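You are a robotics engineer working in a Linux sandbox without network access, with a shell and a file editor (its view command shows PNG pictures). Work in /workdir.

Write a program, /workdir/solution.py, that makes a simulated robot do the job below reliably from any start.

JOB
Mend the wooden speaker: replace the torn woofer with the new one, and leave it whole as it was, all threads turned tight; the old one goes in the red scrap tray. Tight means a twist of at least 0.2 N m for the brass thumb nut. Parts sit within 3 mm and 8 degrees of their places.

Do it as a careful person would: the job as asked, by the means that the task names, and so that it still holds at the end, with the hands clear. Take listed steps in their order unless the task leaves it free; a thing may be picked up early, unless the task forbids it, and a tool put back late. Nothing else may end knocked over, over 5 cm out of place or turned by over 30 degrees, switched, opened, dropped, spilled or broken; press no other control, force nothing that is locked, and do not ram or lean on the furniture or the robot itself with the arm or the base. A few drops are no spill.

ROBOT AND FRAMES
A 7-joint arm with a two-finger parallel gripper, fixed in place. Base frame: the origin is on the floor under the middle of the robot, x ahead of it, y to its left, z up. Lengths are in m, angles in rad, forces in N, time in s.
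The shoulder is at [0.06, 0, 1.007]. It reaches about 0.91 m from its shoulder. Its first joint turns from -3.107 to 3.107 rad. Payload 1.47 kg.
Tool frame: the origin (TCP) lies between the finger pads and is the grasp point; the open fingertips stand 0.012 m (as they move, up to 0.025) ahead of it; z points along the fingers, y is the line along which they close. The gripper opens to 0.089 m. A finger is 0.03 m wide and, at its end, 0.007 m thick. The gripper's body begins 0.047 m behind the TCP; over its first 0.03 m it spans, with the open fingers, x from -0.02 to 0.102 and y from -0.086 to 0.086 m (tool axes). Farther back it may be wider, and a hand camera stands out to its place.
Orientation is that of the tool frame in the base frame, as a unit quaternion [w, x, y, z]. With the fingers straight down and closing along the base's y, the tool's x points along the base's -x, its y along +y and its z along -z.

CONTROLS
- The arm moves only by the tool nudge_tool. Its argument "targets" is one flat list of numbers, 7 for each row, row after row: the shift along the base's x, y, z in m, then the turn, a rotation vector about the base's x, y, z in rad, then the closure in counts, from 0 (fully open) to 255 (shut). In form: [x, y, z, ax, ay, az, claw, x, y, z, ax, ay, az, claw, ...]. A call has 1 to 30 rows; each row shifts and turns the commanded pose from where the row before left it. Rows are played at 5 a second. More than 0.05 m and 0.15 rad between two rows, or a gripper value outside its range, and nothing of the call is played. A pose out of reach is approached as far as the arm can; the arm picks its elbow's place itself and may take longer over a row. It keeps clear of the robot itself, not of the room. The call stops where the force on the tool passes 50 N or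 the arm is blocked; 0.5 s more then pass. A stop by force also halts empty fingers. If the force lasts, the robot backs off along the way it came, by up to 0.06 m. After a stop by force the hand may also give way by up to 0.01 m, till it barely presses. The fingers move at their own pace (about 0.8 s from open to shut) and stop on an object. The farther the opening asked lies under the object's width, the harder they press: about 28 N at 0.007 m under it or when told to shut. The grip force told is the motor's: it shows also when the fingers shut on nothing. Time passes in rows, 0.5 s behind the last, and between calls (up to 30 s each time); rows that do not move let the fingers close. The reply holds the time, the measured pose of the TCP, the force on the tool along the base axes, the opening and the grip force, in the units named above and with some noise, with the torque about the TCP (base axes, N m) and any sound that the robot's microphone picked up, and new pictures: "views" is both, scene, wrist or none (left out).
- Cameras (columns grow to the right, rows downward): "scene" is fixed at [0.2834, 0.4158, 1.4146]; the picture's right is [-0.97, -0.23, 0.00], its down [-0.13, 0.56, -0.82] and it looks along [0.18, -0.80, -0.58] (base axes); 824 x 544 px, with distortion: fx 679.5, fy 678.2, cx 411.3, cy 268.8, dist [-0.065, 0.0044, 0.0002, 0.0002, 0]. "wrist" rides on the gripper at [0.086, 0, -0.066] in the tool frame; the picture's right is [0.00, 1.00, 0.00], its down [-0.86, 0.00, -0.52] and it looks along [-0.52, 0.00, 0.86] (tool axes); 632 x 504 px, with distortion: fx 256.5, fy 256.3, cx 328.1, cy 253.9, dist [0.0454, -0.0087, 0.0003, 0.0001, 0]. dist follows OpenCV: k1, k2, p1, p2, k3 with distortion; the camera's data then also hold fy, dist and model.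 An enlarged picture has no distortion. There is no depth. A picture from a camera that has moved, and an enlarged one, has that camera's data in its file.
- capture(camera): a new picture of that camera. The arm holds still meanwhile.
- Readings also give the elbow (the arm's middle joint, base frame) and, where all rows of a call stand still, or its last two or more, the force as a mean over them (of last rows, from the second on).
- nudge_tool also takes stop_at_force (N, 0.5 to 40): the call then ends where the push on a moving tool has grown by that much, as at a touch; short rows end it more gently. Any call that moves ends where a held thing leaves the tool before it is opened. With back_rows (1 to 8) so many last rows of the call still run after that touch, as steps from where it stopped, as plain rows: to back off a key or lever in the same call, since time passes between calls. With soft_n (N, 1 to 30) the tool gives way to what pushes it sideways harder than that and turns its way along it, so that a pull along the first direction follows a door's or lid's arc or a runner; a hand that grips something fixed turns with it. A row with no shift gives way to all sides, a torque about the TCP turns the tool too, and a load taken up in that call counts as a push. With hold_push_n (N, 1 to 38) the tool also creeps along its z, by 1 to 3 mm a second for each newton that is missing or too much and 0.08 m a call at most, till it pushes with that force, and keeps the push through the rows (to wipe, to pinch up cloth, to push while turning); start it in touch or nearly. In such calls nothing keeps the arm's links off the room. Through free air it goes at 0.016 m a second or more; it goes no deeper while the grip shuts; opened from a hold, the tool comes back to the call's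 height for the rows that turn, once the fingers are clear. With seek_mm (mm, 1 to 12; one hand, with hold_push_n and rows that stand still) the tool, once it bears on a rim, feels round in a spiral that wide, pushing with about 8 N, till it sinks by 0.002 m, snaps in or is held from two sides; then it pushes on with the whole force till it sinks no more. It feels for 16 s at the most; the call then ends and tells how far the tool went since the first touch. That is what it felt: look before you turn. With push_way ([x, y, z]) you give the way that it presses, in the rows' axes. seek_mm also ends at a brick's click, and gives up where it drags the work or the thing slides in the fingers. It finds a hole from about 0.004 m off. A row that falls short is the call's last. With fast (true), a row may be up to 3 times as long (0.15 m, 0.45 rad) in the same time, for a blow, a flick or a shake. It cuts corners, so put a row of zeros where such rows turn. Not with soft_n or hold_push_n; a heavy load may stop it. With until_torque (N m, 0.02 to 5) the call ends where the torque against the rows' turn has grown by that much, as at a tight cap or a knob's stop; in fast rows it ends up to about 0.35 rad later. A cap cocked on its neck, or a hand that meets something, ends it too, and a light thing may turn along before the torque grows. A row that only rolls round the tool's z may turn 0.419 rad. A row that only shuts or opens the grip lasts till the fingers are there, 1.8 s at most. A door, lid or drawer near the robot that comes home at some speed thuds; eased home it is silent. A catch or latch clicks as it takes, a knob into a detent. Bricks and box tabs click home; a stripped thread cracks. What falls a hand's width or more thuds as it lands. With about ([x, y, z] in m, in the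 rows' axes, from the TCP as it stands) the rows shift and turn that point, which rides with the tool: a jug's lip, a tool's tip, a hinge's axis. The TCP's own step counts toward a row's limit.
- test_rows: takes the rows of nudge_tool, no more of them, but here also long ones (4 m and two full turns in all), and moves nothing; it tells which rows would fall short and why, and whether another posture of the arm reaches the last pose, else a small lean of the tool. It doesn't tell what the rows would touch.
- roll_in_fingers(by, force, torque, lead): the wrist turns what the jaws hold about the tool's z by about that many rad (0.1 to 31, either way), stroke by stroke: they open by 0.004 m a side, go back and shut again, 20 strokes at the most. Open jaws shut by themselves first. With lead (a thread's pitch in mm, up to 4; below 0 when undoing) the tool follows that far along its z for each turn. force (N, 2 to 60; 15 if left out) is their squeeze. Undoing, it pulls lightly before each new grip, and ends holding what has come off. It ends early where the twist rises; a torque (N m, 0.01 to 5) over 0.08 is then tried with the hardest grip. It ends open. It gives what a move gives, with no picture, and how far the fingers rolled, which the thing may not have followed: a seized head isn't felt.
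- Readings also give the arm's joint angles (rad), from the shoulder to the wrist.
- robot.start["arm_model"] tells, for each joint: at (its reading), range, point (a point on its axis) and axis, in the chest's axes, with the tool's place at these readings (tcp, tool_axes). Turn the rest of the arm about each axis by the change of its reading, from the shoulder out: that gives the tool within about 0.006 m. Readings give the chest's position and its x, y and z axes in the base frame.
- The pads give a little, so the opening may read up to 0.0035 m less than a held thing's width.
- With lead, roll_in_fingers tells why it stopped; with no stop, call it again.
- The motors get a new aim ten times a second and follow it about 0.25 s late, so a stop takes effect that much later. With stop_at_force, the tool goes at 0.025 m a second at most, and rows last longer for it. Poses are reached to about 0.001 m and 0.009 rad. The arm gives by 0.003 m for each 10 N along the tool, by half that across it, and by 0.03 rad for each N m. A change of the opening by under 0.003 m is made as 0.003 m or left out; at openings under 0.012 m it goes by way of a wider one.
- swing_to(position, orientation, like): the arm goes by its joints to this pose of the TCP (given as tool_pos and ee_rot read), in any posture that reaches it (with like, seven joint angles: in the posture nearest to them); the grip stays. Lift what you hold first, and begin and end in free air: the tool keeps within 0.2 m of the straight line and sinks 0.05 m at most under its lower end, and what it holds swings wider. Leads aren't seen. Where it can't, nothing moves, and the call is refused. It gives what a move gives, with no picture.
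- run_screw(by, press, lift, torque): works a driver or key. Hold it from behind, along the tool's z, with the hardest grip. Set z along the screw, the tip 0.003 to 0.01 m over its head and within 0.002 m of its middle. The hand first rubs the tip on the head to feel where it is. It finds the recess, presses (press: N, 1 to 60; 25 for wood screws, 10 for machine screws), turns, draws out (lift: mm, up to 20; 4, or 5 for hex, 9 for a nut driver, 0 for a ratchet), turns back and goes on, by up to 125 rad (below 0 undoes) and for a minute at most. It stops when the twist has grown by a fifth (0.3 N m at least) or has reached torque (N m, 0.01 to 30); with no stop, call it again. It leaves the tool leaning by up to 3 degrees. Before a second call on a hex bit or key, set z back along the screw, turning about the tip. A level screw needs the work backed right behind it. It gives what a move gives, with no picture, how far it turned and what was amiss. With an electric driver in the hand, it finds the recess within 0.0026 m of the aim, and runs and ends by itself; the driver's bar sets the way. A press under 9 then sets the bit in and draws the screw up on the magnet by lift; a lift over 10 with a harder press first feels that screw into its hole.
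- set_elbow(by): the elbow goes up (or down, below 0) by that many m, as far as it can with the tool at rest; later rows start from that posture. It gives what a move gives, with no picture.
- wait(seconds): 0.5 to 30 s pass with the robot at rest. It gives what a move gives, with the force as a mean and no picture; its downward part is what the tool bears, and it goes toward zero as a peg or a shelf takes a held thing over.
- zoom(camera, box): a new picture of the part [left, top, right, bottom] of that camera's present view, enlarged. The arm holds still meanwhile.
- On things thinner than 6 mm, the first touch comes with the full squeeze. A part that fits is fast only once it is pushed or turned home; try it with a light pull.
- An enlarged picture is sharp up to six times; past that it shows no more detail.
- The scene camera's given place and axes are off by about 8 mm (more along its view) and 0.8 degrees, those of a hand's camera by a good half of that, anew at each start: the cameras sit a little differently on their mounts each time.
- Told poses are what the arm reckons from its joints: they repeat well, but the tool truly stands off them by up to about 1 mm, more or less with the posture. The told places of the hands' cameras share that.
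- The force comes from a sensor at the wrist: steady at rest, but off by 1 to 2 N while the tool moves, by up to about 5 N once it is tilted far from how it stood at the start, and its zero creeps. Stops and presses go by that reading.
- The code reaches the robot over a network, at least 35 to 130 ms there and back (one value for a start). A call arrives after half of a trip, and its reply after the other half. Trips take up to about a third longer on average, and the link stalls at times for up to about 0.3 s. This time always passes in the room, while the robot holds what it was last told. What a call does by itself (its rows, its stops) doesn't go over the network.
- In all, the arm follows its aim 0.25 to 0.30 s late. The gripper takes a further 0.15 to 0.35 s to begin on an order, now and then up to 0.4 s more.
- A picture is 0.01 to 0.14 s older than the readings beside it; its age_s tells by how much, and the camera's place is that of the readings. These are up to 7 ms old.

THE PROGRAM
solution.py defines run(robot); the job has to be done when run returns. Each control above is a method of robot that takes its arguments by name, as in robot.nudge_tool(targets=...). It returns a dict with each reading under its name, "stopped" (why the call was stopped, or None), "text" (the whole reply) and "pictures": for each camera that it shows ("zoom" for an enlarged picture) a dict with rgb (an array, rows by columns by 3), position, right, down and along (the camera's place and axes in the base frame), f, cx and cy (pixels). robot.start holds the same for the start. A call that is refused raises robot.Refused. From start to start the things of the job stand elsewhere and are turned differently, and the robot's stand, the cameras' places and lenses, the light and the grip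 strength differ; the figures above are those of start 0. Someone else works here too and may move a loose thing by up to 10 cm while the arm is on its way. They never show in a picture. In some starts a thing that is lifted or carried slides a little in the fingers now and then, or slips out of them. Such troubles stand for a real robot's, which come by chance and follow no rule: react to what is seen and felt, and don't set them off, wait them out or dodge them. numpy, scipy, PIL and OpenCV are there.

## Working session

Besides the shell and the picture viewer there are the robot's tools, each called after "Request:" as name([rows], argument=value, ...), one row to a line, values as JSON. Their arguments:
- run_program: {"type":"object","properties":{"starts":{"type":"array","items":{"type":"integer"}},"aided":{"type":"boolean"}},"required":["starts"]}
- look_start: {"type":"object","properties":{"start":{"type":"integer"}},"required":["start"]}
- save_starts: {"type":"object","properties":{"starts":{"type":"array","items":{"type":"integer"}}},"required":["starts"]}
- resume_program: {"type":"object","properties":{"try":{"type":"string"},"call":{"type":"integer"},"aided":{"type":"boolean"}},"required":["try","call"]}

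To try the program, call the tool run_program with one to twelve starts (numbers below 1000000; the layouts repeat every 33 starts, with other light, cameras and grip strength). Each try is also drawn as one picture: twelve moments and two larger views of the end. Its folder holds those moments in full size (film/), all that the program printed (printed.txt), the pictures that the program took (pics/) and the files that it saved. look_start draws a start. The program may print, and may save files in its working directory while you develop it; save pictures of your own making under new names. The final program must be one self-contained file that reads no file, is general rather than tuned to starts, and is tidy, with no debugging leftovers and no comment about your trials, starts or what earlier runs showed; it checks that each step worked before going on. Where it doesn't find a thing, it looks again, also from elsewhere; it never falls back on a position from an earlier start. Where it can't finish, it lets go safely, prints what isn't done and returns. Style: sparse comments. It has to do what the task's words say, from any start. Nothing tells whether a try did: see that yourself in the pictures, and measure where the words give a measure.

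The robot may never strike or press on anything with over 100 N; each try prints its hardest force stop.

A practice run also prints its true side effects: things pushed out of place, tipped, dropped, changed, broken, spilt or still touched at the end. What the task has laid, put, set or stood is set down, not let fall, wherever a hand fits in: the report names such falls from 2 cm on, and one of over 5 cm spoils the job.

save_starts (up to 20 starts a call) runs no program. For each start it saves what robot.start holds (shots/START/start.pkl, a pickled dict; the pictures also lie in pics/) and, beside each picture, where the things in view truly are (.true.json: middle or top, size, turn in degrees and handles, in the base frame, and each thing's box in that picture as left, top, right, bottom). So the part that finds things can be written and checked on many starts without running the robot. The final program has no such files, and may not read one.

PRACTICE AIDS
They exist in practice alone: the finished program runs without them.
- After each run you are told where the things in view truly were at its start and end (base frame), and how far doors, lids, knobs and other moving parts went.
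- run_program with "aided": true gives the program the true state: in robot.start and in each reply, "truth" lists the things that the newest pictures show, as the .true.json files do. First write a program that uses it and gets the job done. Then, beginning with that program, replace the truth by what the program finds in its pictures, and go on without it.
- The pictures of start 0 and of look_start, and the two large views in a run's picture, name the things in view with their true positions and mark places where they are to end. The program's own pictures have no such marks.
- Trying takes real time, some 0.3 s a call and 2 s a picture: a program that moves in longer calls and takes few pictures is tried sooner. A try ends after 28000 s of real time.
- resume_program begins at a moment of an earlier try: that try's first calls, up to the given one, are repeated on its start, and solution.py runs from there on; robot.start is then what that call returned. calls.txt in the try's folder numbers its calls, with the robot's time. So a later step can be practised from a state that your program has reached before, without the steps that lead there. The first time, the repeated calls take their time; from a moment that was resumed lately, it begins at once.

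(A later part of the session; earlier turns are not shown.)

```bash
cd /workdir && sed -n 1,380p src/g_job.py
```

```text
# ---------------------------------------------------------------- the job

FOUND = 0.42
SEEN = 0.3
ROLL_STEP = 0.415
ROLL_STOP = 2.85
THREAD_TURNS = 6.3
TWIST = 0.32
LEANS = (-0.3, 1.15)        # how far the hand can lean as it puts a small part down
SLACK = 0.012
GIVE = 0.8 * MM             # how far the arm may yield to each newton


class Job:
    def __init__(self, robot):
        self.arm = Arm(robot)
        self.eye = Eye(self.arm)
        self.cabinet, self.tray = cabinet_part(), tray_part()
        self.torn, self.woofer = woofer_part("torn woofer"), woofer_part("new woofer")
        self.ring, self.guard = ring_part(), guard_part()
        self.nuts = [nut_part(side) for side in SIDES]
        self.caps = [cap_part("red", -1), cap_part("black", 1)]
        self.fitted = [self.torn, self.ring, *self.nuts, *self.caps, self.guard]
        self.things = [self.cabinet, self.tray, self.woofer, *self.fitted]
        self.bench = None
        self.held = self.hold = self.astray = None
        self.width = self.opening = 0.0
        self.tried, self.decoys = [], []
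        self.random = np.random.default_rng(0)

    def steps(self):
        # Both nuts go on before either is tightened, or the ring tips up and jams.
        return [(self.survey, self.cabinet),
                *[(self.take_off, part) for part in (self.guard, *self.caps, *self.nuts, self.ring)],
                (self.scrap, self.torn),
                *[(self.put_on, part) for part in (self.woofer, self.ring, *self.nuts)],
                *[(self.tighten, nut) for nut in (self.nuts[1], *self.nuts)],
                *[(self.put_on, part) for part in (*self.caps, self.guard)]]

    def attempt(self, step, part):
        for tries in range(8):
            try:
                if tries:
                    self.recover(part)
                return step(part)
            except Retry as trouble:
                log('RETRY', trouble, brief(self.arm))  #dbg
                print(f"{trouble}; trying again")
        raise Unfinished("one step went wrong time after time")

    def recover(self, part):
        safe = self.holding() and part not in self.fitted and not self.astray
        self.astray = None if safe or part is self.cabinet else self.held or self.astray or part
        self.empty_hand()
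        if self.bench:
            self.locate(self.cabinet)
        if self.astray:
            self.retrieve(self.astray)
        self.astray = None

    def empty_hand(self):
        part = self.held
        if self.holding() and part not in self.fitted:
            self.arm.rise(part.mesh + 0.01, 4 * MM, stop_at_force=12)
            self.lay_aside(part)
        elif part:
            self.let_go()

    def withdraw(self):
        for _ in range(2):
            try:
                self.empty_hand()
            except (Retry, Unfinished):
                pass
        if self.held:
            self.lower(moved_to(self.arm.tool, (*self.arm.tool[:2, 3], TABLE + self.held.grip[2])), 4)
            self.let_go()
        self.arm.rise(max(0.0, TABLE + 0.26 - self.arm.height), 0.04)

    # ------------------------------------------------------------ getting about

    def cruise(self):
        """A height of the TCP at which the hand and what it holds pass over the speaker."""
        tallest = 0.14 if self.guard in self.fitted else self.cabinet.size[2]
        if self.astray:
            tallest += 1.2 * self.astray.size[0]
        return TABLE + tallest + 0.02 + (self.held.grip[2] if self.held else 0.027)

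    def go(self, T):
        if not self.arm.travel(T, self.cruise()):
            raise Retry("the hand was stopped on its way")

    def lower(self, T, force):
        """Straight down until the hand bears on something; tells how far above T that was."""
        arm, near, aim = self.arm, raised(T, 5 * MM), raised(T, -4 * MM - force * GIVE)
        if arm.height < near[2, 3] + MM or arm.move(near, 3 * MM, stop_at_force=force):
            if arm.move(aim, 1.5 * MM, stop_at_force=force):
                arm.rise(arm.height - aim[2, 3])
        log('lower', force, (arm.tool[:3, 3] - T[:3, 3]) * 1000, brief(arm))  #dbg
        return arm.height - T[2, 3]

    def viewpoint(self, place, size, yaw=None):
        T = hand((*place[:2], self.cruise()), bearing(place) if yaw is None else yaw)
        T = T @ frame((0.45 * min(size, 0.12) - 0.055, 0, 0))
        if workable(T, 0):
            return T
        return within_reach(hand(polar(radius(place) - 0.12, bearing(place), self.cruise() + 0.03),
                                 bearing(place), 0.6))

    def look_at(self, part, margin=0.015):
        return self.eye.look(apply(part.pose, part.shape[:, :3]), margin)

    def look_round(self, place, size):
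        """Three pictures of a place, from different sides."""
        views = []
        for x, y in ((-0.01, 0.08), (-0.01, -0.08), (0.06, 0)):
            self.go(within_reach(self.viewpoint(place, size) @ frame((x, y, 0))))
            self.arm.rest()
            views.append(self.eye.look(circle(*place, size, 12)[:, :3], 0.4 * size))
        return views

    # ------------------------------------------------------------ the cabinet

    def seat(self, part):
        return self.cabinet.pose @ part.seat

    def place_cabinet(self, T):
        self.cabinet.pose = level(*T[:2, 3], TABLE, yaw_of(T))
        for part in self.fitted:
            part.pose = self.seat(part) @ part.off

    def set_on_cabinet(self, part, T):
        part.pose, part.off = T, inv(self.seat(part)) @ T
        if part not in self.fitted:
            self.fitted.append(part)

    def bore(self):
        filled = self.torn in self.fitted or self.woofer in self.fitted
        return circle(BORE, 0, 0.0843, 0.04, 60) if filled else circle(BORE, 0, 0.082, 0.0468, 60)

    def speaker(self):
        """The cabinet with what is on it, as one thing to look for."""
        shapes = [self.cabinet.shape]
        if self.ring in self.fitted:
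            shapes += [circle(BORE, 0, 0.098, r, 70) for r in self.ring.rings[1]]
        else:
            shapes.append(self.bore())
        if self.guard in self.fitted:
            shapes.append(circle(0, 0, 0.14, 0.011, 36))
        return replace(self.cabinet, shape=join(*shapes))

    def marks(self):
        """The sharp edges by which the cabinet's place is measured."""
        shapes = [circle(*TWEETER, 0.026, 48), circle(*TWEETER, 0.0123, 20), self.bore()]
        shapes += [circle(a * 0.107, b * 0.072, 0.092, 0.0032, 10) for a in SIDES for b in SIDES
                   if self.guard not in self.fitted]
        for nut in self.nuts:
            x, y, z = nut.seat[:3, 3]
            bare = join(rod((x, y, z + 0.002), (x, y, 0.111), 8, 0.003), circle(x, y, 0.113, 0.002, 10))
            shapes.append(placed(nut.seat @ nut.off, nut.shape) if nut in self.fitted else bare)
        return join(*shapes)

    def measure_cabinet(self, view, T):
        return self.eye.refine([view], self.marks(), T, (MM, MM, 0.3 * MM, 0, 0, 0.01), np.array([1.5, 0.8, 0.6]) * MM)

    # ------------------------------------------------------------ finding

    def sweep(self, bearings, reach=0.43):
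        views = []
        for angle in sorted(bearings, reverse=bool(bearing(self.arm.tool[:3, 3]) > np.mean(bearings))):
            if abs(angle) < 2.3:
                self.go(hand(polar(reach, angle, TABLE + 0.34), angle, 0.72))
                views.append(self.eye.look())
        return views

    def search(self, view, part, near, span):
        """A part's best pose and score on the bench, away from the things that it could be taken for."""
        if part is self.tray:
            return self.eye.search_tray(view, part, near, span)
        if part is self.cabinet:
            return self.eye.search(view, self.speaker(), near, span)
        others = [other for other in self.things if other is not part and other.pose is not None
                  and (other is self.cabinet or other.size == part.size)]
        return self.eye.search(view, part, near, span, count=6 if part.repeat else 20, barred=lambda T: any(
            footprint(other, other.pose, T[:3, 3], 0) for other in others))

    def spot_in(self, views, part, errors=(0,)):
        T, score = best_of(self.search(view, part, polar(0.6, bearing(view.tool[:3, 3]), TABLE + dz), 0.45)
                           for view in views for dz in errors)
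        log('spot_in', part.name, pp(T), round(score, 2))  #dbg
        return level(*T[:2, 3], TABLE, yaw_of(T)) if score > FOUND else None

    def survey(self, cabinet):
        arm, scene = self.arm, self.arm.robot.start["pictures"]["scene"]
        eye, way = np.array(scene["position"]), np.array(scene["along"])
        middle, here = bearing(eye + way * (TABLE - eye[2]) / way[2]), bearing(arm.tool[:3, 3])
        arm.rise(max(0.0, TABLE + 0.3 - arm.height))
        arm.swing(hand(polar(0.43, here, TABLE + 0.34), here, 0.72))
        views, missing, measured = [], "the speaker", False
        for offsets, reach in (((-1, -0.5, 0, 0.5, 1), 0.43), ((-1.45, -0.25, 0.75, 1.45), 0.38),
                               ((-2, -0.75, 0.25, 1.25, 2), 0.5)):
            views += self.sweep(middle + np.array(offsets), reach)
            if not measured:
                cabinet.pose = self.spot_in(views, cabinet, np.arange(-2, 3) * 5 * MM)
                measured = cabinet.pose is not None and self.calibrate()
            if not measured:
                continue
            for view in views:
                view.mask(self.eye.mount)
            self.tray.pose, self.woofer.pose = self.spot_in(views, self.tray), self.spot_in(views, self.woofer)
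            if self.tray.pose is None or self.woofer.pose is None:
                missing = "the scrap tray" if self.tray.pose is None else "the new woofer"
                continue
            self.bench = Bench(self.eye, views, cabinet, self.tray, self.things)
            if any(self.plan_spots(margin) for margin in (MARGINS[:1] if len(views) <= 5 else MARGINS)):
                return
            missing = "room to lay the parts aside"
        raise Unfinished(missing + " was not found")

    def calibrate(self):
        speaker, sightings = self.speaker(), []
        for k, roll in enumerate((-0.8, -2.3, 2.3, 0.8)):
            place = speaker.pose[:3, 3]
            T = hand((*place[:2], TABLE + 0.215), bearing(place) - roll) @ frame((0, 0.035 * (-1) ** k, 0))
            self.go(within_reach(T))
            self.arm.rest()
            view = self.look_at(speaker, 0.02)
            T, score = best_of(self.eye.search(view, speaker, place + (0, 0, dz), 0.13)
                               for dz in np.arange(-4, 5) * 4 * MM)
            log('calib view', pp(T), round(score, 2), self.arm.joints)  #dbg
            if score > FOUND:
                T = self.eye.refine([view], speaker.shape, T, [5 * MM] * 3 + [0.01] * 3, np.array([3, 2, 1]) * MM)
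                speaker.pose = level(*T[:2, 3], TABLE, yaw_of(T))
                sightings = [(v, P) for v, P in sightings if gap(P, T) < 0.04] + [(view, T)]
        if len(sightings) < 3:
            return False
        shape = join(self.marks(), placed(self.guard.seat, self.guard.shape),
                     *[circle(BORE, 0, 0.098, r, 70) for r in self.ring.rings[1]])
        self.place_cabinet(self.eye.calibrate(shape, sightings))
        for view, _ in sightings:  #dbg
            log('residual', diff(self.cabinet.pose, self.measure_cabinet(view, self.cabinet.pose)))  #dbg
        return True

    def locate(self, part, yaw=None):
        """Looks closely at a thing that stands on the bench, and hunts for it if it has gone."""
        for misses in range(8):
            self.go(self.viewpoint(part.pose[:3, 3], part.size[0], yaw))
            self.arm.rest()
            view, old = self.look_at(part, 0.02), part.pose
            T, score = self.search(view, part, (*old[:2, 3], TABLE), 0.025)
            log('locate', part.name, pp(T), round(score, 2), diff(old, T), truth(part, T))  #dbg
            if score < FOUND and part.width:
                raise Retry(f"the {part.name} is not where it was")
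            if score < FOUND:
                self.hunt(part, misses)
            elif part is self.cabinet:
                T = self.measure_cabinet(view, level(*T[:2, 3], TABLE, yaw_of(T)))
                log('   cabinet', diff(old, T))  #dbg
                if apart(part, old, T) < MM:
                    return
                self.place_cabinet(T)
                if misses > 2 and gap(old, T) < 0.003:
                    return
            else:
                T = level(*T[:2, 3], TABLE, yaw_of(T))
                part.pose = min(part.alike(T), key=lambda P: abs(wrap(yaw_of(P) - yaw_of(old))))
                if gap(old, T) < 0.012:
                    return
        raise Unfinished(f"the {part.name} was not found")

    def hunt(self, part, round_):
        """Searches the bench round the place where a thing was last seen, from several sides."""
        place = part.pose[:3, 3]
        for out, side in ((0, 0), (0, 0.14), (0, -0.14), (-0.14, 0), (0.14, 0))[round_ % 3:]:
            r, angle = radius(place) + out, bearing(place) + side / radius(place)
            self.go(within_reach(hand(polar(max(r - 0.14, 0.32), angle, TABLE + 0.2 + part.size[0]), angle, 0.45)))
            self.arm.rest()
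            T, score = self.search(self.eye.look(), part, polar(r, angle, TABLE), 0.17)
            log('hunt', part.name, pp(T), round(score, 2), truth(part, T))  #dbg
            if score > FOUND:
                part.pose = level(*T[:2, 3], TABLE, yaw_of(T))
                if part is self.cabinet:
                    self.place_cabinet(T)
                return
        raise Unfinished(f"the {part.name} was not found")

    # ------------------------------------------------------------ room for the parts

    def find_spot(self, part, grip, margins=MARGINS):
        for margin in margins:
            spot = self.bench.find_spot(part, grip, self.seat(part) @ grip, margin)
            if spot is not None:
                return spot
        return None

    def plan_spots(self, margin):
        """Sets room aside for each part that will have to stand on the bench."""
        parts = [self.guard, self.ring, self.woofer, *self.nuts, *self.caps]
        for part in parts:
            part.spot = None
        for part in parts:
            grip = self.choose_grip(part)[0] if part is self.woofer else self.seat_grip(part)
            if part is not self.woofer or grip is not None and tilt_of(grip) > 0.01:
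                part.spot = self.find_spot(part, grip, [margin])
                log('spot', part.name, pp(part.spot), margin)  #dbg
                if part.spot is None:
                    return False
        return True

    def lay_aside(self, part, check=True):
        spot = self.find_spot(part, inv(self.hold))
        if spot is None:
            raise Unfinished(f"there is no room to put the {part.name} down")
        try:
            self.set_down(spot, check)
        except Retry:
            if self.holding():
                self.bench.bar(part, spot)
            raise
        part.spot = None

    # ------------------------------------------------------------ gripping

    def seat_grip(self, part):
        for grip in part.grips():
            if workable(self.seat(part) @ grip, part.mesh + 0.02):
                return grip
        raise Unfinished(f"the place of the {part.name} is out of reach")

    def choose_grip(self, part, goals=(), lift=0.03):
        """A grip, the pose to take the part in and the goal for it, with the most room for the hand."""
        seated = part in self.fitted
        options, least = [], None
        for rank, grip in enumerate(part.grips()):
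            if least is not None and tilt_of(grip) > least + 0.01:
                break
            for goal in [T for T in goals if workable(T @ grip, lift)] if goals else [None]:
                for pose in [part.pose] if seated else part.alike(part.pose):
                    if workable(pose @ grip, 0.03 + part.mesh * seated):
                        least = tilt_of(grip)
                        ends = [T @ grip for T in (pose, goal) if T is not None]
                        cost = 0.1 * rank + 0.05 * abs(roll_of(ends[0]) - roll_of(ends[-1]))
                        cost += 2000 * sum(self.bench.crowding(T, part) for T in ends)
                        options.append((cost, grip, pose, goal))
        return min(options, key=lambda option: option[0])[1:] if options else (None, None, None)

    def holding(self):
        return self.held is not None and -0.005 < self.arm.opening - self.width < 0.004

    def grasp(self, part, grip):
        arm = self.arm
        arm.set_claw(part.opening)
        self.go(raised(part.pose @ grip, 0.03))
        arm.settle(raised(part.pose @ grip, 0.03), 0.8 * MM)
        view = self.look_at(part)
        T, score = self.eye.track([view], part, part.pose, (5 * MM, 5 * MM, 0.3 * MM, 0, 0, 0.05 * bool(part.repeat)))
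        log('last look', part.name, diff(part.pose, T), round(score, 2), truth(part, T))  #dbg
        if score < SEEN or gap(T, part.pose) > 4 * MM:
            raise Retry(f"the {part.name} is not where it was")
        if part not in self.fitted:
            part.pose = moved_to(T, (*T[:2, 3], part.pose[2, 3]))
        arm.settle(raised(part.pose @ grip, 0.03), 0.8 * MM)
        self.close_on(part, part.pose @ grip, part.width)

    def close_on(self, part, tool, width):
        arm, start = self.arm, self.arm.tool
        self.width, self.opening = width, arm.opening
        if not arm.move(tool, 4 * MM, stop_at_force=5):
            arm.move(start, 0.01)
            raise Retry(f"the fingers met something over the {part.name}")
        arm.settle(tool, 0.6 * MM)
        arm.grip(0)
        self.held, self.hold = part, inv(arm.tool) @ part.pose
        log('grasp', part.name, diff(tool, arm.tool), round(tilt_of(tool), 2), brief(arm))  #dbg
        if not self.holding():
            raise Retry(f"the fingers missed the {part.name}")
        if part not in self.fitted:
            centre = (0, 0, part.size[2] / 2) if part.wall else part.grip
```

```bash
cd /workdir && sed -n 381,731p src/g_job.py; cat src/z_dev.py; cat x_drop.py; cat t13.py; cat dv.py
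```

```text
            self.hold = frame((0, -apply(self.hold, centre)[1], 0)) @ self.hold

    def lift(self, height):
        arm, part = self.arm, self.held
        freed = arm.rise(0.012, 2 * MM) and self.holding()
        log('lift', brief(arm))  #dbg
        if freed and part in self.fitted:
            self.fitted.remove(part)
        if not (freed and arm.rise(max(height - 0.012, 0.005), 6 * MM) and self.holding()):
            raise Retry(f"the {part.name} did not come along")

    def check_hold(self):
        """Measures how the part sits in the fingers; tells by how much that has changed."""
        arm, part = self.arm, self.held
        if not self.holding():
            raise Retry(f"the {part.name} has slipped out of the fingers")
        old = part.pose = arm.tool @ self.hold
        view = self.look_at(part)
        sizes = (8 * MM, MM, 8 * MM, 0.03, 0.2, 0.1) if part.repeat else (6 * MM, 0.5 * MM, 6 * MM, 0, 0.15, 0)
        T, score = self.eye.track([view], part, old, sizes, arm.tool @ frame((0, 0, 0.015)))
        change = apart(part, old, T)
        log('hold', part.name, diff(old, T), round(score, 2), round(self.eye.score(view, part, old), 2), truth(part, T))  #dbg
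        if score < SEEN or not part.repeat and change < 1.5 * MM:
            return 0.0
        self.hold = inv(view.tool) @ T
        return change

    def is_fast(self):
        """Tries the gripped part with a light pull."""
        arm, bottom = self.arm, self.arm.tool
        arm.rise(4 * MM + 4 * GIVE, MM, stop_at_force=4)
        fast = self.holding() and arm.height < bottom[2, 3] + 3 * MM
        log('pull', fast, diff(bottom, arm.tool), brief(arm))  #dbg
        if fast:
            arm.move(bottom)
        return fast

    def let_go(self):
        arm, part = self.arm, self.held
        if part not in self.fitted:
            T = arm.tool @ self.hold
            part.pose = level(*T[:2, 3], TABLE, yaw_of(T))
        arm.grip(self.opening)
        self.held = None
        arm.rise(0.03, 0.01)

    def set_down(self, goal, check=True):
        part = self.held
        self.go(raised(goal, 0.04) @ inv(self.hold))
        if check and self.check_hold() > 1.5 * MM:
            self.arm.settle(raised(goal, 0.04) @ inv(self.hold), MM)
        short = self.lower(goal @ inv(self.hold), 3.5)
        if not self.holding() or not -4 * MM < short < 6 * MM:
            raise Retry(f"the {part.name} did not come down where it should")
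        self.let_go()
        part.pose = goal

    # ------------------------------------------------------------ parts that have gone astray

    def seek(self, part):
        """Finds a part wherever and however it lies."""
        span = 0.05 if part.wall else 0.13
        last = part.pose[:3, 3]

        def places():
            yield last
            yield from self.bench.suspects(self.sweep(bearing(last) + np.arange(-2, 3) * 0.5), part, last, span)

        for place in places():
            T, score = self.examine(part, place, span)
            if score > SEEN - 0.05:
                T, score = self.examine(part, apply(T, part.middle()), 0.004 + 0.15 * part.size[0], T)
            if score > (SEEN if part.wall else FOUND):
                axis = T[:3, 2]
                upright = level(*T[:3, 3], np.arctan2(axis[1], axis[0])) @ frame(turn=(0, np.arccos(axis[2]), 0))
                part.pose = upright if part.wall else T
                return
        raise Unfinished(f"the {part.name} was not found")

    def examine(self, part, place, span, guess=None):
        if guess is None:
            middles = self.bench.resting_places(part, place, span, self.random)
            for decoy in self.decoys:
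                middles = middles[np.linalg.norm(middles - decoy, axis=1) > 0.01]
            place = (*place[:2], np.median(middles[:, 2]))
        else:
            middles = place + self.random.uniform(-span, span, (3000, 3))
        views = self.look_round(np.array(place), span + part.size[0])
        T, score = self.eye.scan(views, part, middles, self.random)
        log('examine', part.name, np.array(place) * 100, pp(T), T is not None and round(T[2, 2], 2), round(score, 2), truth(part, T))  #dbg
        return T, score

    def over_seat(self, part):
        """Counts a part as fitted if it has stayed on its seat or come back onto it."""
        off = min((inv(self.seat(part)) @ T for T in part.alike(part.pose)), key=lambda T: abs(yaw_of(T)))
        if part.wall and off[2, 2] > 0.97 and np.linalg.norm(off[:2, 3]) < 3 * MM:
            off = frame((0, 0, max(off[2, 3], 0)))
        if off[2, 3] < part.mesh and apart(part, off, frame((0, 0, off[2, 3]))) < min(3 * MM + 0.1 * part.mesh, part.size[0] / 3):
            self.set_on_cabinet(part, self.seat(part) @ off)
        elif part in self.fitted:
            self.fitted.remove(part)
        return part in self.fitted

    def odd_grip(self, part):
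        """The tool pose and width for a part that lies anyhow: clear of things, and fit to stand it up."""
        grips, widths = map(np.array, zip(*part.odd_grips()))
        tools = part.pose @ grips
        usable = workable(tools, 0.04) & (tools[:, 2, 2] < -0.4)
        grips, widths, tools = grips[usable], widths[usable], tools[usable]
        if not len(grips):
            raise Unfinished(f"the {part.name} lies out of reach")
        lean = np.arctan2(grips[:, 2, 0], -grips[:, 2, 2])
        left = np.where(widths == part.width, abs(lean - np.clip(lean, *LEANS)), 2.0)
        cost = 3 * left + tilt_of(tools) + 0.2 * abs(lean) + 40 * np.linalg.norm(grips[:, :3, 3] - part.middle(), axis=1)
        for width in set(widths):
            cost[widths == width] += 2 * self.bench.clash(tools[widths == width], width + SLACK, part)
        for tried in self.tried:
            cost += 3 * (np.linalg.norm((tools - tried)[:, :3, :3], axis=(1, 2)) < 0.6)
        best = np.argmin(cost)
        log('odd grip', pp(tools[best]), 'lean %.2f left %.2f w %.4f cost %.1f' % (lean[best], left[best], widths[best], cost[best]), self.bench.clash(tools[[best]], widths[best] + SLACK, part))  #dbg
        return tools[best], widths[best]

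    def stand_up(self, part):
        """Moves a part to a free spot, turned as far upright as the hand can; tells whether that is enough."""
        arm = self.arm
        tool, width = self.odd_grip(part)
        self.tried.append(tool)
        way = part.pose[:3, 2] if not part.wall else np.array([0, 0, 1.0])
        way = way - tool[:3, 1] * (way @ tool[:3, 1])
        arm.set_claw(width + SLACK)
        self.go(frame(0.035 * way) @ tool)
        arm.settle(frame(0.035 * way) @ tool, 0.8 * MM)
        try:
            self.close_on(part, tool, width)
        except Retry:
            if self.held and self.arm.opening < 3 * MM:
                self.decoys.append(apply(part.pose, part.middle()))
            raise
        if not arm.rise(0.03, 3 * MM, stop_at_force=9):
            self.let_go()
            raise Retry(f"the {part.name} is caught")
        self.tried.clear()
        lean = np.arctan2(self.hold[0, 2], -self.hold[2, 2])
        upright = not part.wall or width == part.width and LEANS[0] < lean < LEANS[1]
        if not upright:
            tool = hand((0, 0, 0), 0, np.clip(lean, *LEANS) * (width == part.width))
            points = apply(tool @ self.hold, part.solid[:, :3])
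            self.hold = inv(tool) @ level(*points[:, :2].mean(0), points[:, 2].min())
        self.lay_aside(part, check=upright)
        return upright and (not part.wall or abs(lean) < 0.5)

    def retrieve(self, part):
        """Sees to it that a part is on its seat, or else stands on a free spot of the bench."""
        for _ in range(6):
            self.seek(part)
            if self.over_seat(part):
                return
            guard = self.guard
            if part.wall and footprint(guard, guard.pose, part.pose[:3, 3], 0.01) and part.pose[2, 3] < TABLE + 0.03:
                self.fetch(guard)
                self.lay_aside(guard)
            elif self.stand_up(part):
                return
        raise Retry(f"the {part.name} does not stay upright")

    # ------------------------------------------------------------ threads

    def spin(self, nut, way, turns, **options):
        """Turns the gripped nut stroke by stroke, following its thread; way 1 undoes."""
        arm, angle = self.arm, 2 * np.pi * turns
        floor = self.seat(nut)[2, 3] + nut.grip[2] - MM
        while angle > ROLL_STEP:
            if ROLL_STOP + way * arm.joints[6] < min(angle, 2.0):
                arm.set_claw(nut.opening)
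                count = int((ROLL_STOP - way * arm.joints[6]) / ROLL_STEP)
                arm.play([np.zeros(6)] * 3 + [(0, 0, 0, 0, 0, -way * ROLL_STEP)] * count)
                arm.grip(0)
            if not self.holding():
                raise Retry("the fingers lost a thumb nut")
            before = arm.joints[6]
            climb = way * ROLL_STEP * PITCH / (2 * np.pi) * (way > 0 or arm.height > floor)
            count = int(min(ROLL_STOP + way * before, angle) / ROLL_STEP)
            arm.play([(0, 0, climb, 0, 0, way * ROLL_STEP)] * count, **options)
            log('   stroke', count, arm.tool[:3, 3] * 1000, brief(arm))  #dbg
            turned = way * (before - arm.joints[6])
            if arm.stopped or turned < 0.1:
                return
            angle -= turned

    def unscrew(self, nut):
        for turns in (THREAD_TURNS + 0.7 - nut.off[2, 3] / PITCH, 1.5, 1.5, 3):
            self.spin(nut, 1, turns)
            if not self.is_fast():
                return
        raise Retry("a thumb nut does not come off")

    def run_down(self, nut):
        """Starts the nut on its thread and leaves it a turn short of the ring."""
        arm = self.arm
        axis = self.seat(nut)[:3, 3]
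        if np.linalg.norm(arm.tool[:2, 3] - axis[:2]) > 1.3 * MM or tilt_of(arm.tool) > 0.03:
            arm.grip(nut.opening)
            arm.settle(hand(axis + (0, 0, THREAD_TURNS * PITCH + nut.grip[2]), heading(arm.tool)))
            arm.grip(0)
        self.spin(nut, -1, THREAD_TURNS - 1, until_torque=0.15)
        if not self.is_fast():
            raise Retry("a thumb nut did not take its thread")

    def tighten(self, nut):
        arm = self.arm
        if nut not in self.fitted or nut.off[2, 3] > 3 * MM:
            self.put_on(nut)
        self.grasp(nut, self.seat_grip(nut))
        for _ in range(3):
            arm.read(arm.robot.roll_in_fingers(by=12, lead=PITCH / MM, force=30, torque=TWIST))
            log('tighten', arm.tool[:3, 3] * 1000, brief(arm))  #dbg
            if "torque asked" in arm.stopped:
                self.let_go()
                return self.inspect(nut)
            arm.settle(hand(self.seat(nut)[:3, 3] + nut.grip, heading(arm.tool)))
            arm.grip(0)
            if not self.is_fast():
                break
        raise Retry("a thumb nut does not come tight")

    # ------------------------------------------------------------ taking apart

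    def pull_out(self, part, grip):
        self.grasp(part, grip)
        if part in self.nuts:
            self.unscrew(part)
        self.lift(part.mesh + 0.01)

    def take_off(self, part):
        if part not in self.fitted:
            return self.locate(part)
        self.locate(self.cabinet, heading(part.pose @ self.seat_grip(part)))
        self.pull_out(part, self.seat_grip(part))
        self.lay_aside(part)

    def scrap(self, part):
        tray = self.tray
        self.locate(tray)
        goals = [T @ level(-0.0165, 0, TRAY_FLOOR) for T in tray.alike(tray.pose)]
        self.locate(self.cabinet if part in self.fitted else part)
        grip, pose, goal = self.choose_grip(part, goals, 0.04)
        if grip is None:
            raise Unfinished("the scrap tray is out of reach")
        part.pose = pose
        self.pull_out(part, grip)
        self.set_down(goal)
        self.locate(part)
        if not footprint(tray, tray.pose, part.pose[:3, 3], -0.03):
            raise Retry(f"the {part.name} is not in the tray")

    # ------------------------------------------------------------ putting together

    def fetch(self, part):
        """Takes a part in a grip that suits its place; one that is too far for that is brought nearer first."""
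        for _ in range(3):
            grip, pose, _ = self.choose_grip(part, [self.seat(part)], part.mesh + 0.02)
            self.locate(part, None if grip is None else heading(pose @ grip))
            grip, pose, _ = self.choose_grip(part, [self.seat(part)], part.mesh + 0.02)
            suits = grip is not None and tilt_of(grip) < tilt_of(self.seat_grip(part)) + 0.06
            if not suits:
                grip, pose, _ = self.choose_grip(part)
            if grip is None:
                break
            part.pose = pose
            self.grasp(part, grip)
            self.lift(0.02)
            if suits:
                return
            self.lay_aside(part)
        raise Unfinished(f"the {part.name} is out of reach")

    def hover(self, part, seat):
        """Holds the part just over its posts, studs or sockets, as it truly sits in the fingers."""
        for _ in range(3):
            self.arm.settle(raised(seat, part.mesh + 0.008) @ inv(self.hold), 0.8 * MM)
            if self.check_hold() < 1.5 * MM:
                break
        self.arm.settle(raised(seat, part.mesh + 0.003) @ inv(self.hold))

    def press(self, part, home):
        """Pushes a part home; tells whether it got there."""
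        if not part.snaps:
            return self.lower(home, part.push) < 2 * MM
        self.arm.heard = ""
        for force in (part.push, part.push + 8):
            self.lower(home, force)
            if "snap" in self.arm.heard:
                return True
        return self.arm.height < home[2, 3] + MM and self.is_fast()

    def insert(self, part):
        arm = self.arm
        stop = THREAD_TURNS * PITCH * (part in self.nuts)
        self.go(raised(self.seat(part), part.mesh + 0.01) @ inv(self.hold))
        for shift in [(0, 0, 0)] * 2 + list(circle(0, 0, 0, 1.3 * MM, 5)[:, :3]):
            seat = self.seat(part) @ frame(shift)
            self.hover(part, seat)
            home = raised(seat, stop) @ inv(self.hold)
            short = self.lower(home, 4)
            seated = short < part.mesh - 3 * MM and self.press(part, home) if part.push else short < 2 * MM
            if not self.holding():
                raise Retry(f"the {part.name} has slipped out of the fingers")
            if seated:
                return
            arm.rise(home[2, 3] - stop + part.mesh + 0.008 - arm.height, 3 * MM)
        raise Retry(f"the {part.name} does not go into its place")

    def sits(self, part, views):
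        seat = self.seat(part)
        sizes = (3 * MM, 3 * MM, 8 * MM, 0.08, 0.08, 0.05) if part.repeat else (0.3 * MM, 0.3 * MM, 0.012, 0, 0, 0)
        T, score = self.eye.track(views, part, seat, sizes)
        log('inspect', part.name, diff(seat, T), round(score, 2), round(apart(part, seat, T) * 1000, 1), truth(part, T))  #dbg
        return score > SEEN and apart(part, seat, T) < 2.6 * MM

    def inspect(self, part):
        """Looks whether a part that was just let go of is in its seat; in doubt, from more sides."""
        self.set_on_cabinet(part, self.seat(part))
        if not self.sits(part, [self.look_at(part)]):
            self.locate(self.cabinet)
            if not self.sits(part, self.look_round(part.pose[:3, 3], part.size[0])):
                raise Retry(f"the {part.name} does not sit right")

    def put_on(self, part):
        if part in self.fitted:
            self.pull_out(part, self.seat_grip(part))
        else:
            self.fetch(part)
        self.insert(part)
        self.set_on_cabinet(part, self.seat(part))
        if part in self.nuts:
            self.run_down(part)
        self.let_go()
        self.inspect(part)


def run(robot):
    job = Job(robot)
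    steps = job.steps()
    try:
        while steps:
            job.attempt(*steps[0])
            steps.pop(0)
    except (Unfinished, robot.Refused) as trouble:
        print(f"Stopped: {trouble}. Not done:",
              ", ".join(f"{step.__name__.replace('_', ' ')} the {part.name}" for step, part in steps))
    job.withdraw()


import pickle, traceback, time
np.set_printoptions(precision=2, suppress=True, linewidth=200)
DEV = dict(calls=0, t=0.0, truth=None, views=[], n=0)
RESUME = None
STOP = None
def log(*a):
    with open('log.txt', 'a') as f: print('%4d %5.0f' % (DEV['calls'], DEV['t']), *a, file=f)
def pp(T):
    return 'none' if T is None else '(%.4f %.4f %.4f y%.1f t%.1f)' % (*T[:3, 3], np.degrees(yaw_of(T)), np.degrees(tilt_of(T)))
def diff(A, B):
    if A is None or B is None: return 'none'
    D = inv(A) @ B
    return '[%.2f %.2f %.2f mm | %.1f %.1f %.1f deg]' % (*D[:3, 3] * 1000, *np.degrees(turn_of(D)))
def brief(arm):
    skip = ('tool_pos','ee_rot','joint angles','elbow','chest','joints allow','t:','ft_force','torque:','gripper_width','finger_force','mean force')
    txt = ' | '.join(l for l in arm.text.split('\n') if not l.startswith(skip))
    txt = txt.replace('the force on the tool changed by as much as was asked; the commanded pose now lies on the row\'s line, as far along as the tool got', 'FORCE')
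    return 'w%.4f F%s T%s j7 %.2f %s' % (arm.opening, arm.force, arm.torque, arm.joints[6], txt)
def truth(part, T):
    key = {'new woofer': 'woofer', 'cabinet': 'speaker cabinet', 'scrap tray': 'red scrap tray', 'red cap': 'red terminal cap', 'black cap': 'black terminal cap', 'thumb nut': 'brass thumb nut'}.get(part.name, part.name)
    L = [x for x in DEV['truth'] or [] if x['name'] == key and 'centre' in x]
    if not L or T is None: return ''
    c = apply(T, (0.0165 if 'woofer' in key else 0, 0, part.size[2] / 2))
    x = min(L, key=lambda x: np.linalg.norm(c - x['centre']))
    return 'true-est %s yaw %.1f tilt %s' % ((x['centre'] - c) * 1000, np.degrees(wrap(np.radians(x['yaw']) - yaw_of(T))), x['tilt'])
def keep(reply, arm, mount):
    P = dict(next(iter(reply['pictures'].values())))
    P['rgb'] = cv2.imencode('.png', np.ascontiguousarray(P['rgb'], np.uint8))[1]
    job = DEV.get('job')
    P.update(tool=arm.tool, opening=arm.opening, mount=mount, call=DEV['calls'], truth=reply.get('truth'),
             held=job.held and job.held.name, hold=job.hold, cabinet=job.cabinet.pose)
    with open('views.pkl', 'ab') as f: pickle.dump(P, f)
class Proxy:
    def __init__(s, robot): s.r = robot; s.start = robot.start; s.Refused = robot.Refused
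    def __getattr__(s, name):
        def call(**k):
            DEV['calls'] += 1
            r = getattr(s.r, name)(**k)
            if 't' in r: DEV['t'] = r['t']
            if r.get('truth'): DEV['truth'] = r['truth']
            st = r.get('stopped') or ''
            heard = [l for l in r['text'].split('\n') if 'heard' in l]
            if heard or (st and 'as much as was asked' not in st): log('   !', name, st[:150], *heard)
            return r
        return call
def parts_of(job): return [job.cabinet, job.tray, job.torn, job.woofer, job.ring, job.guard, *job.nuts, *job.caps]
def save_state(job, k):
    P = parts_of(job)
    S = dict(parts=[(p.pose, p.spot) for p in P], fitted=[P.index(p) for p in job.fitted], mount=job.eye.mount, claw=job.arm.claw,
             bench={a: b for a, b in job.bench.__dict__.items() if a not in ('things', 'grid', 'eye', 'cabinet', 'tray')} if job.bench else None, calls=DEV['calls'], start=job.arm.robot.start)
    pickle.dump(S, open('state%02d.pkl' % k, 'wb'))
def load_state(robot, path):
    S = pickle.load(open(path, 'rb'))
    robot.start = S['start']; job = Job(robot); P = parts_of(job)
    for p, (pose, spot) in zip(P, S['parts']): p.pose, p.spot = pose, spot
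    job.fitted = [P[i] for i in S['fitted']]; job.eye.mount = S['mount']; job.arm.claw = S['claw']
    job.bench = Bench.__new__(Bench); job.bench.__dict__.update(S['bench']); job.bench.things, job.bench.eye, job.bench.cabinet, job.bench.tray = job.things, job.eye, job.cabinet, job.tray
    job.bench.grid = job.eye.top_view(job.eye.lens, job.eye.lens.rgb, np.array([*SHOULDER[:2], TABLE]), 0.95, CELL)[0]
    DEV['calls'] = S['calls']; job.arm.rest()
    return job
def run(robot):
    robot = Proxy(robot)
    first = 0
    if RESUME: first = RESUME[1]; job = load_state(robot, '/workdir/runs/%s/state%02d.pkl' % RESUME)
    else: job = Job(robot)
    DEV['job'] = job
    try:
        for k, (step, *parts) in enumerate(job.steps()):
            if k < first: continue
            if k: save_state(job, k)
            if STOP is not None and k >= STOP: break
            log('== step', k, step.__name__, *[p.name for p in parts])
            (job.attempt(step, *parts) if hasattr(job, 'attempt') else step(*parts))
        log('== end'); print('done')
    except Exception as e:
        log(traceback.format_exc()); print('FAILED', repr(e))
    if hasattr(job, 'withdraw') and STOP is None: job.withdraw()

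KEY = {'new woofer': 'woofer', 'red cap': 'red terminal cap', 'black cap': 'black terminal cap', 'thumb nut': 'brass thumb nut'}
def drop(job, part, goal, rng):
    arm = job.arm
    T = raised(goal, 0.04) @ inv(job.hold)
    up, over = (within_reach(raised(P, max(0, job.cruise() - P[2, 3]))) for P in (arm.tool, T))
    rows, last = [], arm.tool
    for pose in [up, up, *arc(up, over, arm.joints[6]), over]:
        for P in straight(last, pose, 0.045):
            rows.append([*(P[:3, 3] - last[:3, 3]), *turn_of(P @ inv(last))]); last = P
    for P in straight(last, T, 0.02):
        rows.append([*(P[:3, 3] - last[:3, 3]), *turn_of(P @ inv(last))]); last = P
    rows = rows[:29]
    k = int(rng.integers(0, max(1, len(rows) - 4)))
    rows = rows[:k + 4]
    t = [float(v) for i, r in enumerate(rows) for v in (*r, 255 if i < k else 100)]
    arm.claw = 100; arm.read(arm.robot.nudge_tool(targets=t)); job.held = None
    at = arm.tool[:3, 3].copy()
    arm.rest(4)
    job.go(hand(polar(0.43, bearing(at), TABLE + 0.34), bearing(at), 0.72))
    job.eye.look(); L = list(DEV['truth']); L += arm.robot.capture(camera='scene')['truth']
    L = [x for x in L if x['name'] == KEY.get(part.name, part.name) and 'centre' in x]
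    L = [x for x in L if not any(np.linalg.norm(np.array(x['centre']) - c) < 0.004 for c in job.known)]
    if not L: log('DROP', part.name, k, at, 'not seen'); return
    x = L[0]; c = np.array(x['centre']); job.known.append(c)
    log('DROP', part.name, k, len(rows), 'at', at * 100, 'dist %.2f' % np.linalg.norm((c - at)[:2]), 'cab', apply(inv(job.cabinet.pose), c) * 1000, 'tilt', x['tilt'], 'r %.2f' % radius(c))
    if c[2] < 0.7: return
    part.pose = level(*c[:2], c[2] - part.size[2] / 2)
    calls = []
    for side in SIDES:
        job.go(within_reach(raised(job.viewpoint(part, None), 0.04) @ frame((0, side * 0.05, 0)))); arm.rest()
        job.eye.look(); job.look_at(part, 0.03); calls += [DEV['calls'] - 1, DEV['calls']]
    with open('drops.pkl', 'ab') as f: pickle.dump(dict(name=part.name, at=at, truth=x, calls=calls), f)

def run(robot):
    robot = Proxy(robot); job = Job(robot); DEV['job'] = job
    rng = np.random.default_rng(int(abs(robot.start['pictures']['wrist']['rgb'].astype(int).sum())))
    job.attempt(job.survey, job.cabinet); job.attempt(job.take_off, job.guard)
    job.known = [apply(job.seat(n), (0, 0, .007)) for n in job.nuts]
    tallest = job.cruise
    for part in [*job.caps, *job.nuts, job.ring, job.torn, job.woofer, job.guard]:
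        try:
            if part in job.fitted:
                job.locate(job.cabinet, heading(part.pose @ job.seat_grip(part)))
                if part is job.torn:
                    grip, _, goal = job.choose_grip(part, [T @ level(-0.0165, 0, TRAY_FLOOR) for T in job.tray.alike(job.tray.pose)], 0.04)
                else: grip = job.seat_grip(part); goal = part.spot
                job.pull_out(part, grip)
            else:
                job.fetch(part); goal = raised(job.seat(part), max(0, part.mesh - 0.03))
            drop(job, part, goal, rng)
            if part is job.nuts[1] or part is job.guard:
                log('SWEEP'); job.sweep(bearing(job.cabinet.pose[:3, 3]) + np.array([-1, -0.5, 0, 0.5, 1]))
        except Exception as e:
            log('SKIP', part.name, repr(e)); job.arm.grip(0.05); job.held = None; job.arm.rise(0.05)
    print('done')
from dv import *
import sys
F=pickle.load(open('found.pkl','rb'))
ims=[]
for s in map(int,sys.argv[1:]):
    eye,V=survey(s); t0=time.time()
    cab,woof,tray=cabinet_part(),woofer_part('new woofer'),tray_part()
    cab.pose,woof.pose,tray.pose=F[s]['speaker cabinet'],F[s]['woofer'],F[s]['scrap tray']
    B=Bench(eye,V,tray,[cab,woof,tray])
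    parts=[guard_part(),ring_part(),woof,nut_part(1),nut_part(-1),cap_part('red',-1),cap_part('black',1)]
    for margin in (.02,.012,.006):
        taken=[(t,t.pose) for t in B.things]; got=[]
        for p in parts:
            src=p.pose if p is woof else cab.pose@p.seat
            G=next(G for G in p.grips() if workable(src@G,.03+(p is not woof)*p.mesh))
            if p is woof and tilt_of(G)<.01: continue
            sp=B.find_spot(p,G,cab.pose@p.seat@G,taken,margin)
            if sp is None: break
            taken.append((p,sp)); got.append((p,sp,G))
        else: break
    print(s,margin,len(got),[round(float(tilt_of(g[2])),2) for g in got],round(time.time()-t0,1))
    acc=[]
    for v in V:
        g,rgb,seen=eye.top_view(v,v.rgb,np.array([.06,0,TABLE]),.95,CELL); acc.append(np.where(seen[...,None],rgb,np.nan))
    im=np.nan_to_num(np.nanmedian(acc,0)).astype(np.uint8).copy()
    im[B.bare]=im[B.bare]//2+120; im[B.heights>0]//=2
    for p,sp,G in got:
        im[footprint(p,sp,B.grid,0)]=(0,0,255) if p is not woof else (255,0,255)
        m=covers(sp@G,B.grid,*HAND_BODY); im[m&~ndimage.binary_erosion(m)]=(255,0,0)
    c=(cab.pose[:2,3]+tray.pose[:2,3])/2*.8; i,j=int(190+c[1]/CELL),int(190+(c[0]-.06)/CELL); im=np.pad(im,((60,60),(60,60),(0,0)))
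    ims.append(im[i+60-105:i+60+105,j+60-105:j+60+105][::-1])
sheet([cv2.resize(i,None,fx=1.3,fy=1.3) for i in ims],7)
import glob,pickle,os
log=lambda *a: None
keep=log
exec(''.join(open(f).read() for f in sorted(glob.glob('/workdir/src/[a-y]_*.py'))))
np.set_printoptions(precision=4,suppress=True,linewidth=170)
def load(n): return pickle.load(open(glob.glob(f'/workdir/runs/{n}*/log.pkl')[0],'rb'))
def oldview(P,w=.089,m=None):
    T=np.eye(4); T[:3,:3]=P['tR']; T[:3,3]=P['tp']; return View(P,T,w,M1 if m is None else m)
def draw(v,shape,T,col=(0,255,0),im=None,g=1):
    im=((v.rgb/255.)**g*255).astype(np.uint8) if im is None else im
    for u in v.outline(shape,T)[0]:
        if abs(u).max()<3000: cv2.circle(im,tuple(int(k) for k in np.round(u*16)),12,col,-1,cv2.LINE_AA,4)
    return im
def sheet(ims,cols,name='m.png',sc=1):
    ims=[cv2.resize(i,None,fx=sc,fy=sc,interpolation=cv2.INTER_AREA) for i in ims] if sc!=1 else ims
    h=max(i.shape[0] for i in ims); w=max(i.shape[1] for i in ims); rows=(len(ims)+cols-1)//cols
    W=np.zeros((rows*h,cols*w,3),np.uint8)
    for k,i in enumerate(ims): W[k//cols*h:k//cols*h+i.shape[0],k%cols*w:k%cols*w+i.shape[1]]=i
    cv2.imwrite('/workdir/'+name,W[...,::-1])
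M0=np.eye(4); c_,s_=np.cos(np.radians(31.1)),np.sin(np.radians(31.1)); M0[:3,:3]=np.array([[0,1,0],[-c_,0,-s_],[-s_,0,c_]]).T; M0[:3,3]=[.0864,0,-.067]

M1,CAB1=pickle.load(open('/workdir/cal1.pkl','rb'))
import json,types,time
def truth0(s):
    T={}
    for f in glob.glob(f'/workdir/shots/{s}/pics/*.true.json'):
        for x in json.load(open(f))['things']: T[x['name']]=x
    return T
def survey(s):
    D=pickle.load(open(glob.glob(f'/workdir/runs/01[234]_start{s}/survey.pkl')[0],'rb'))
    arm=Arm(types.SimpleNamespace(start=D['start'])); eye=Eye(arm)
    return eye,[View(P,P['tool'],.089,eye.mount) for P in D['views']]
def views(run):
    out=[]
    with open(glob.glob(f'/workdir/runs/{run}/views.pkl')[0],'rb') as f:
        while True:
            try: P=pickle.load(f)
            except EOFError: return out
            P['rgb']=cv2.imdecode(P['rgb'],1); v=View(P,P['tool'],P['opening'],P['mount']); v.P=P; out.append(v)
def mkeye(mount,lens=None):
    e=Eye.__new__(Eye); e.mount=mount.copy(); e.lens=lens; return e
```

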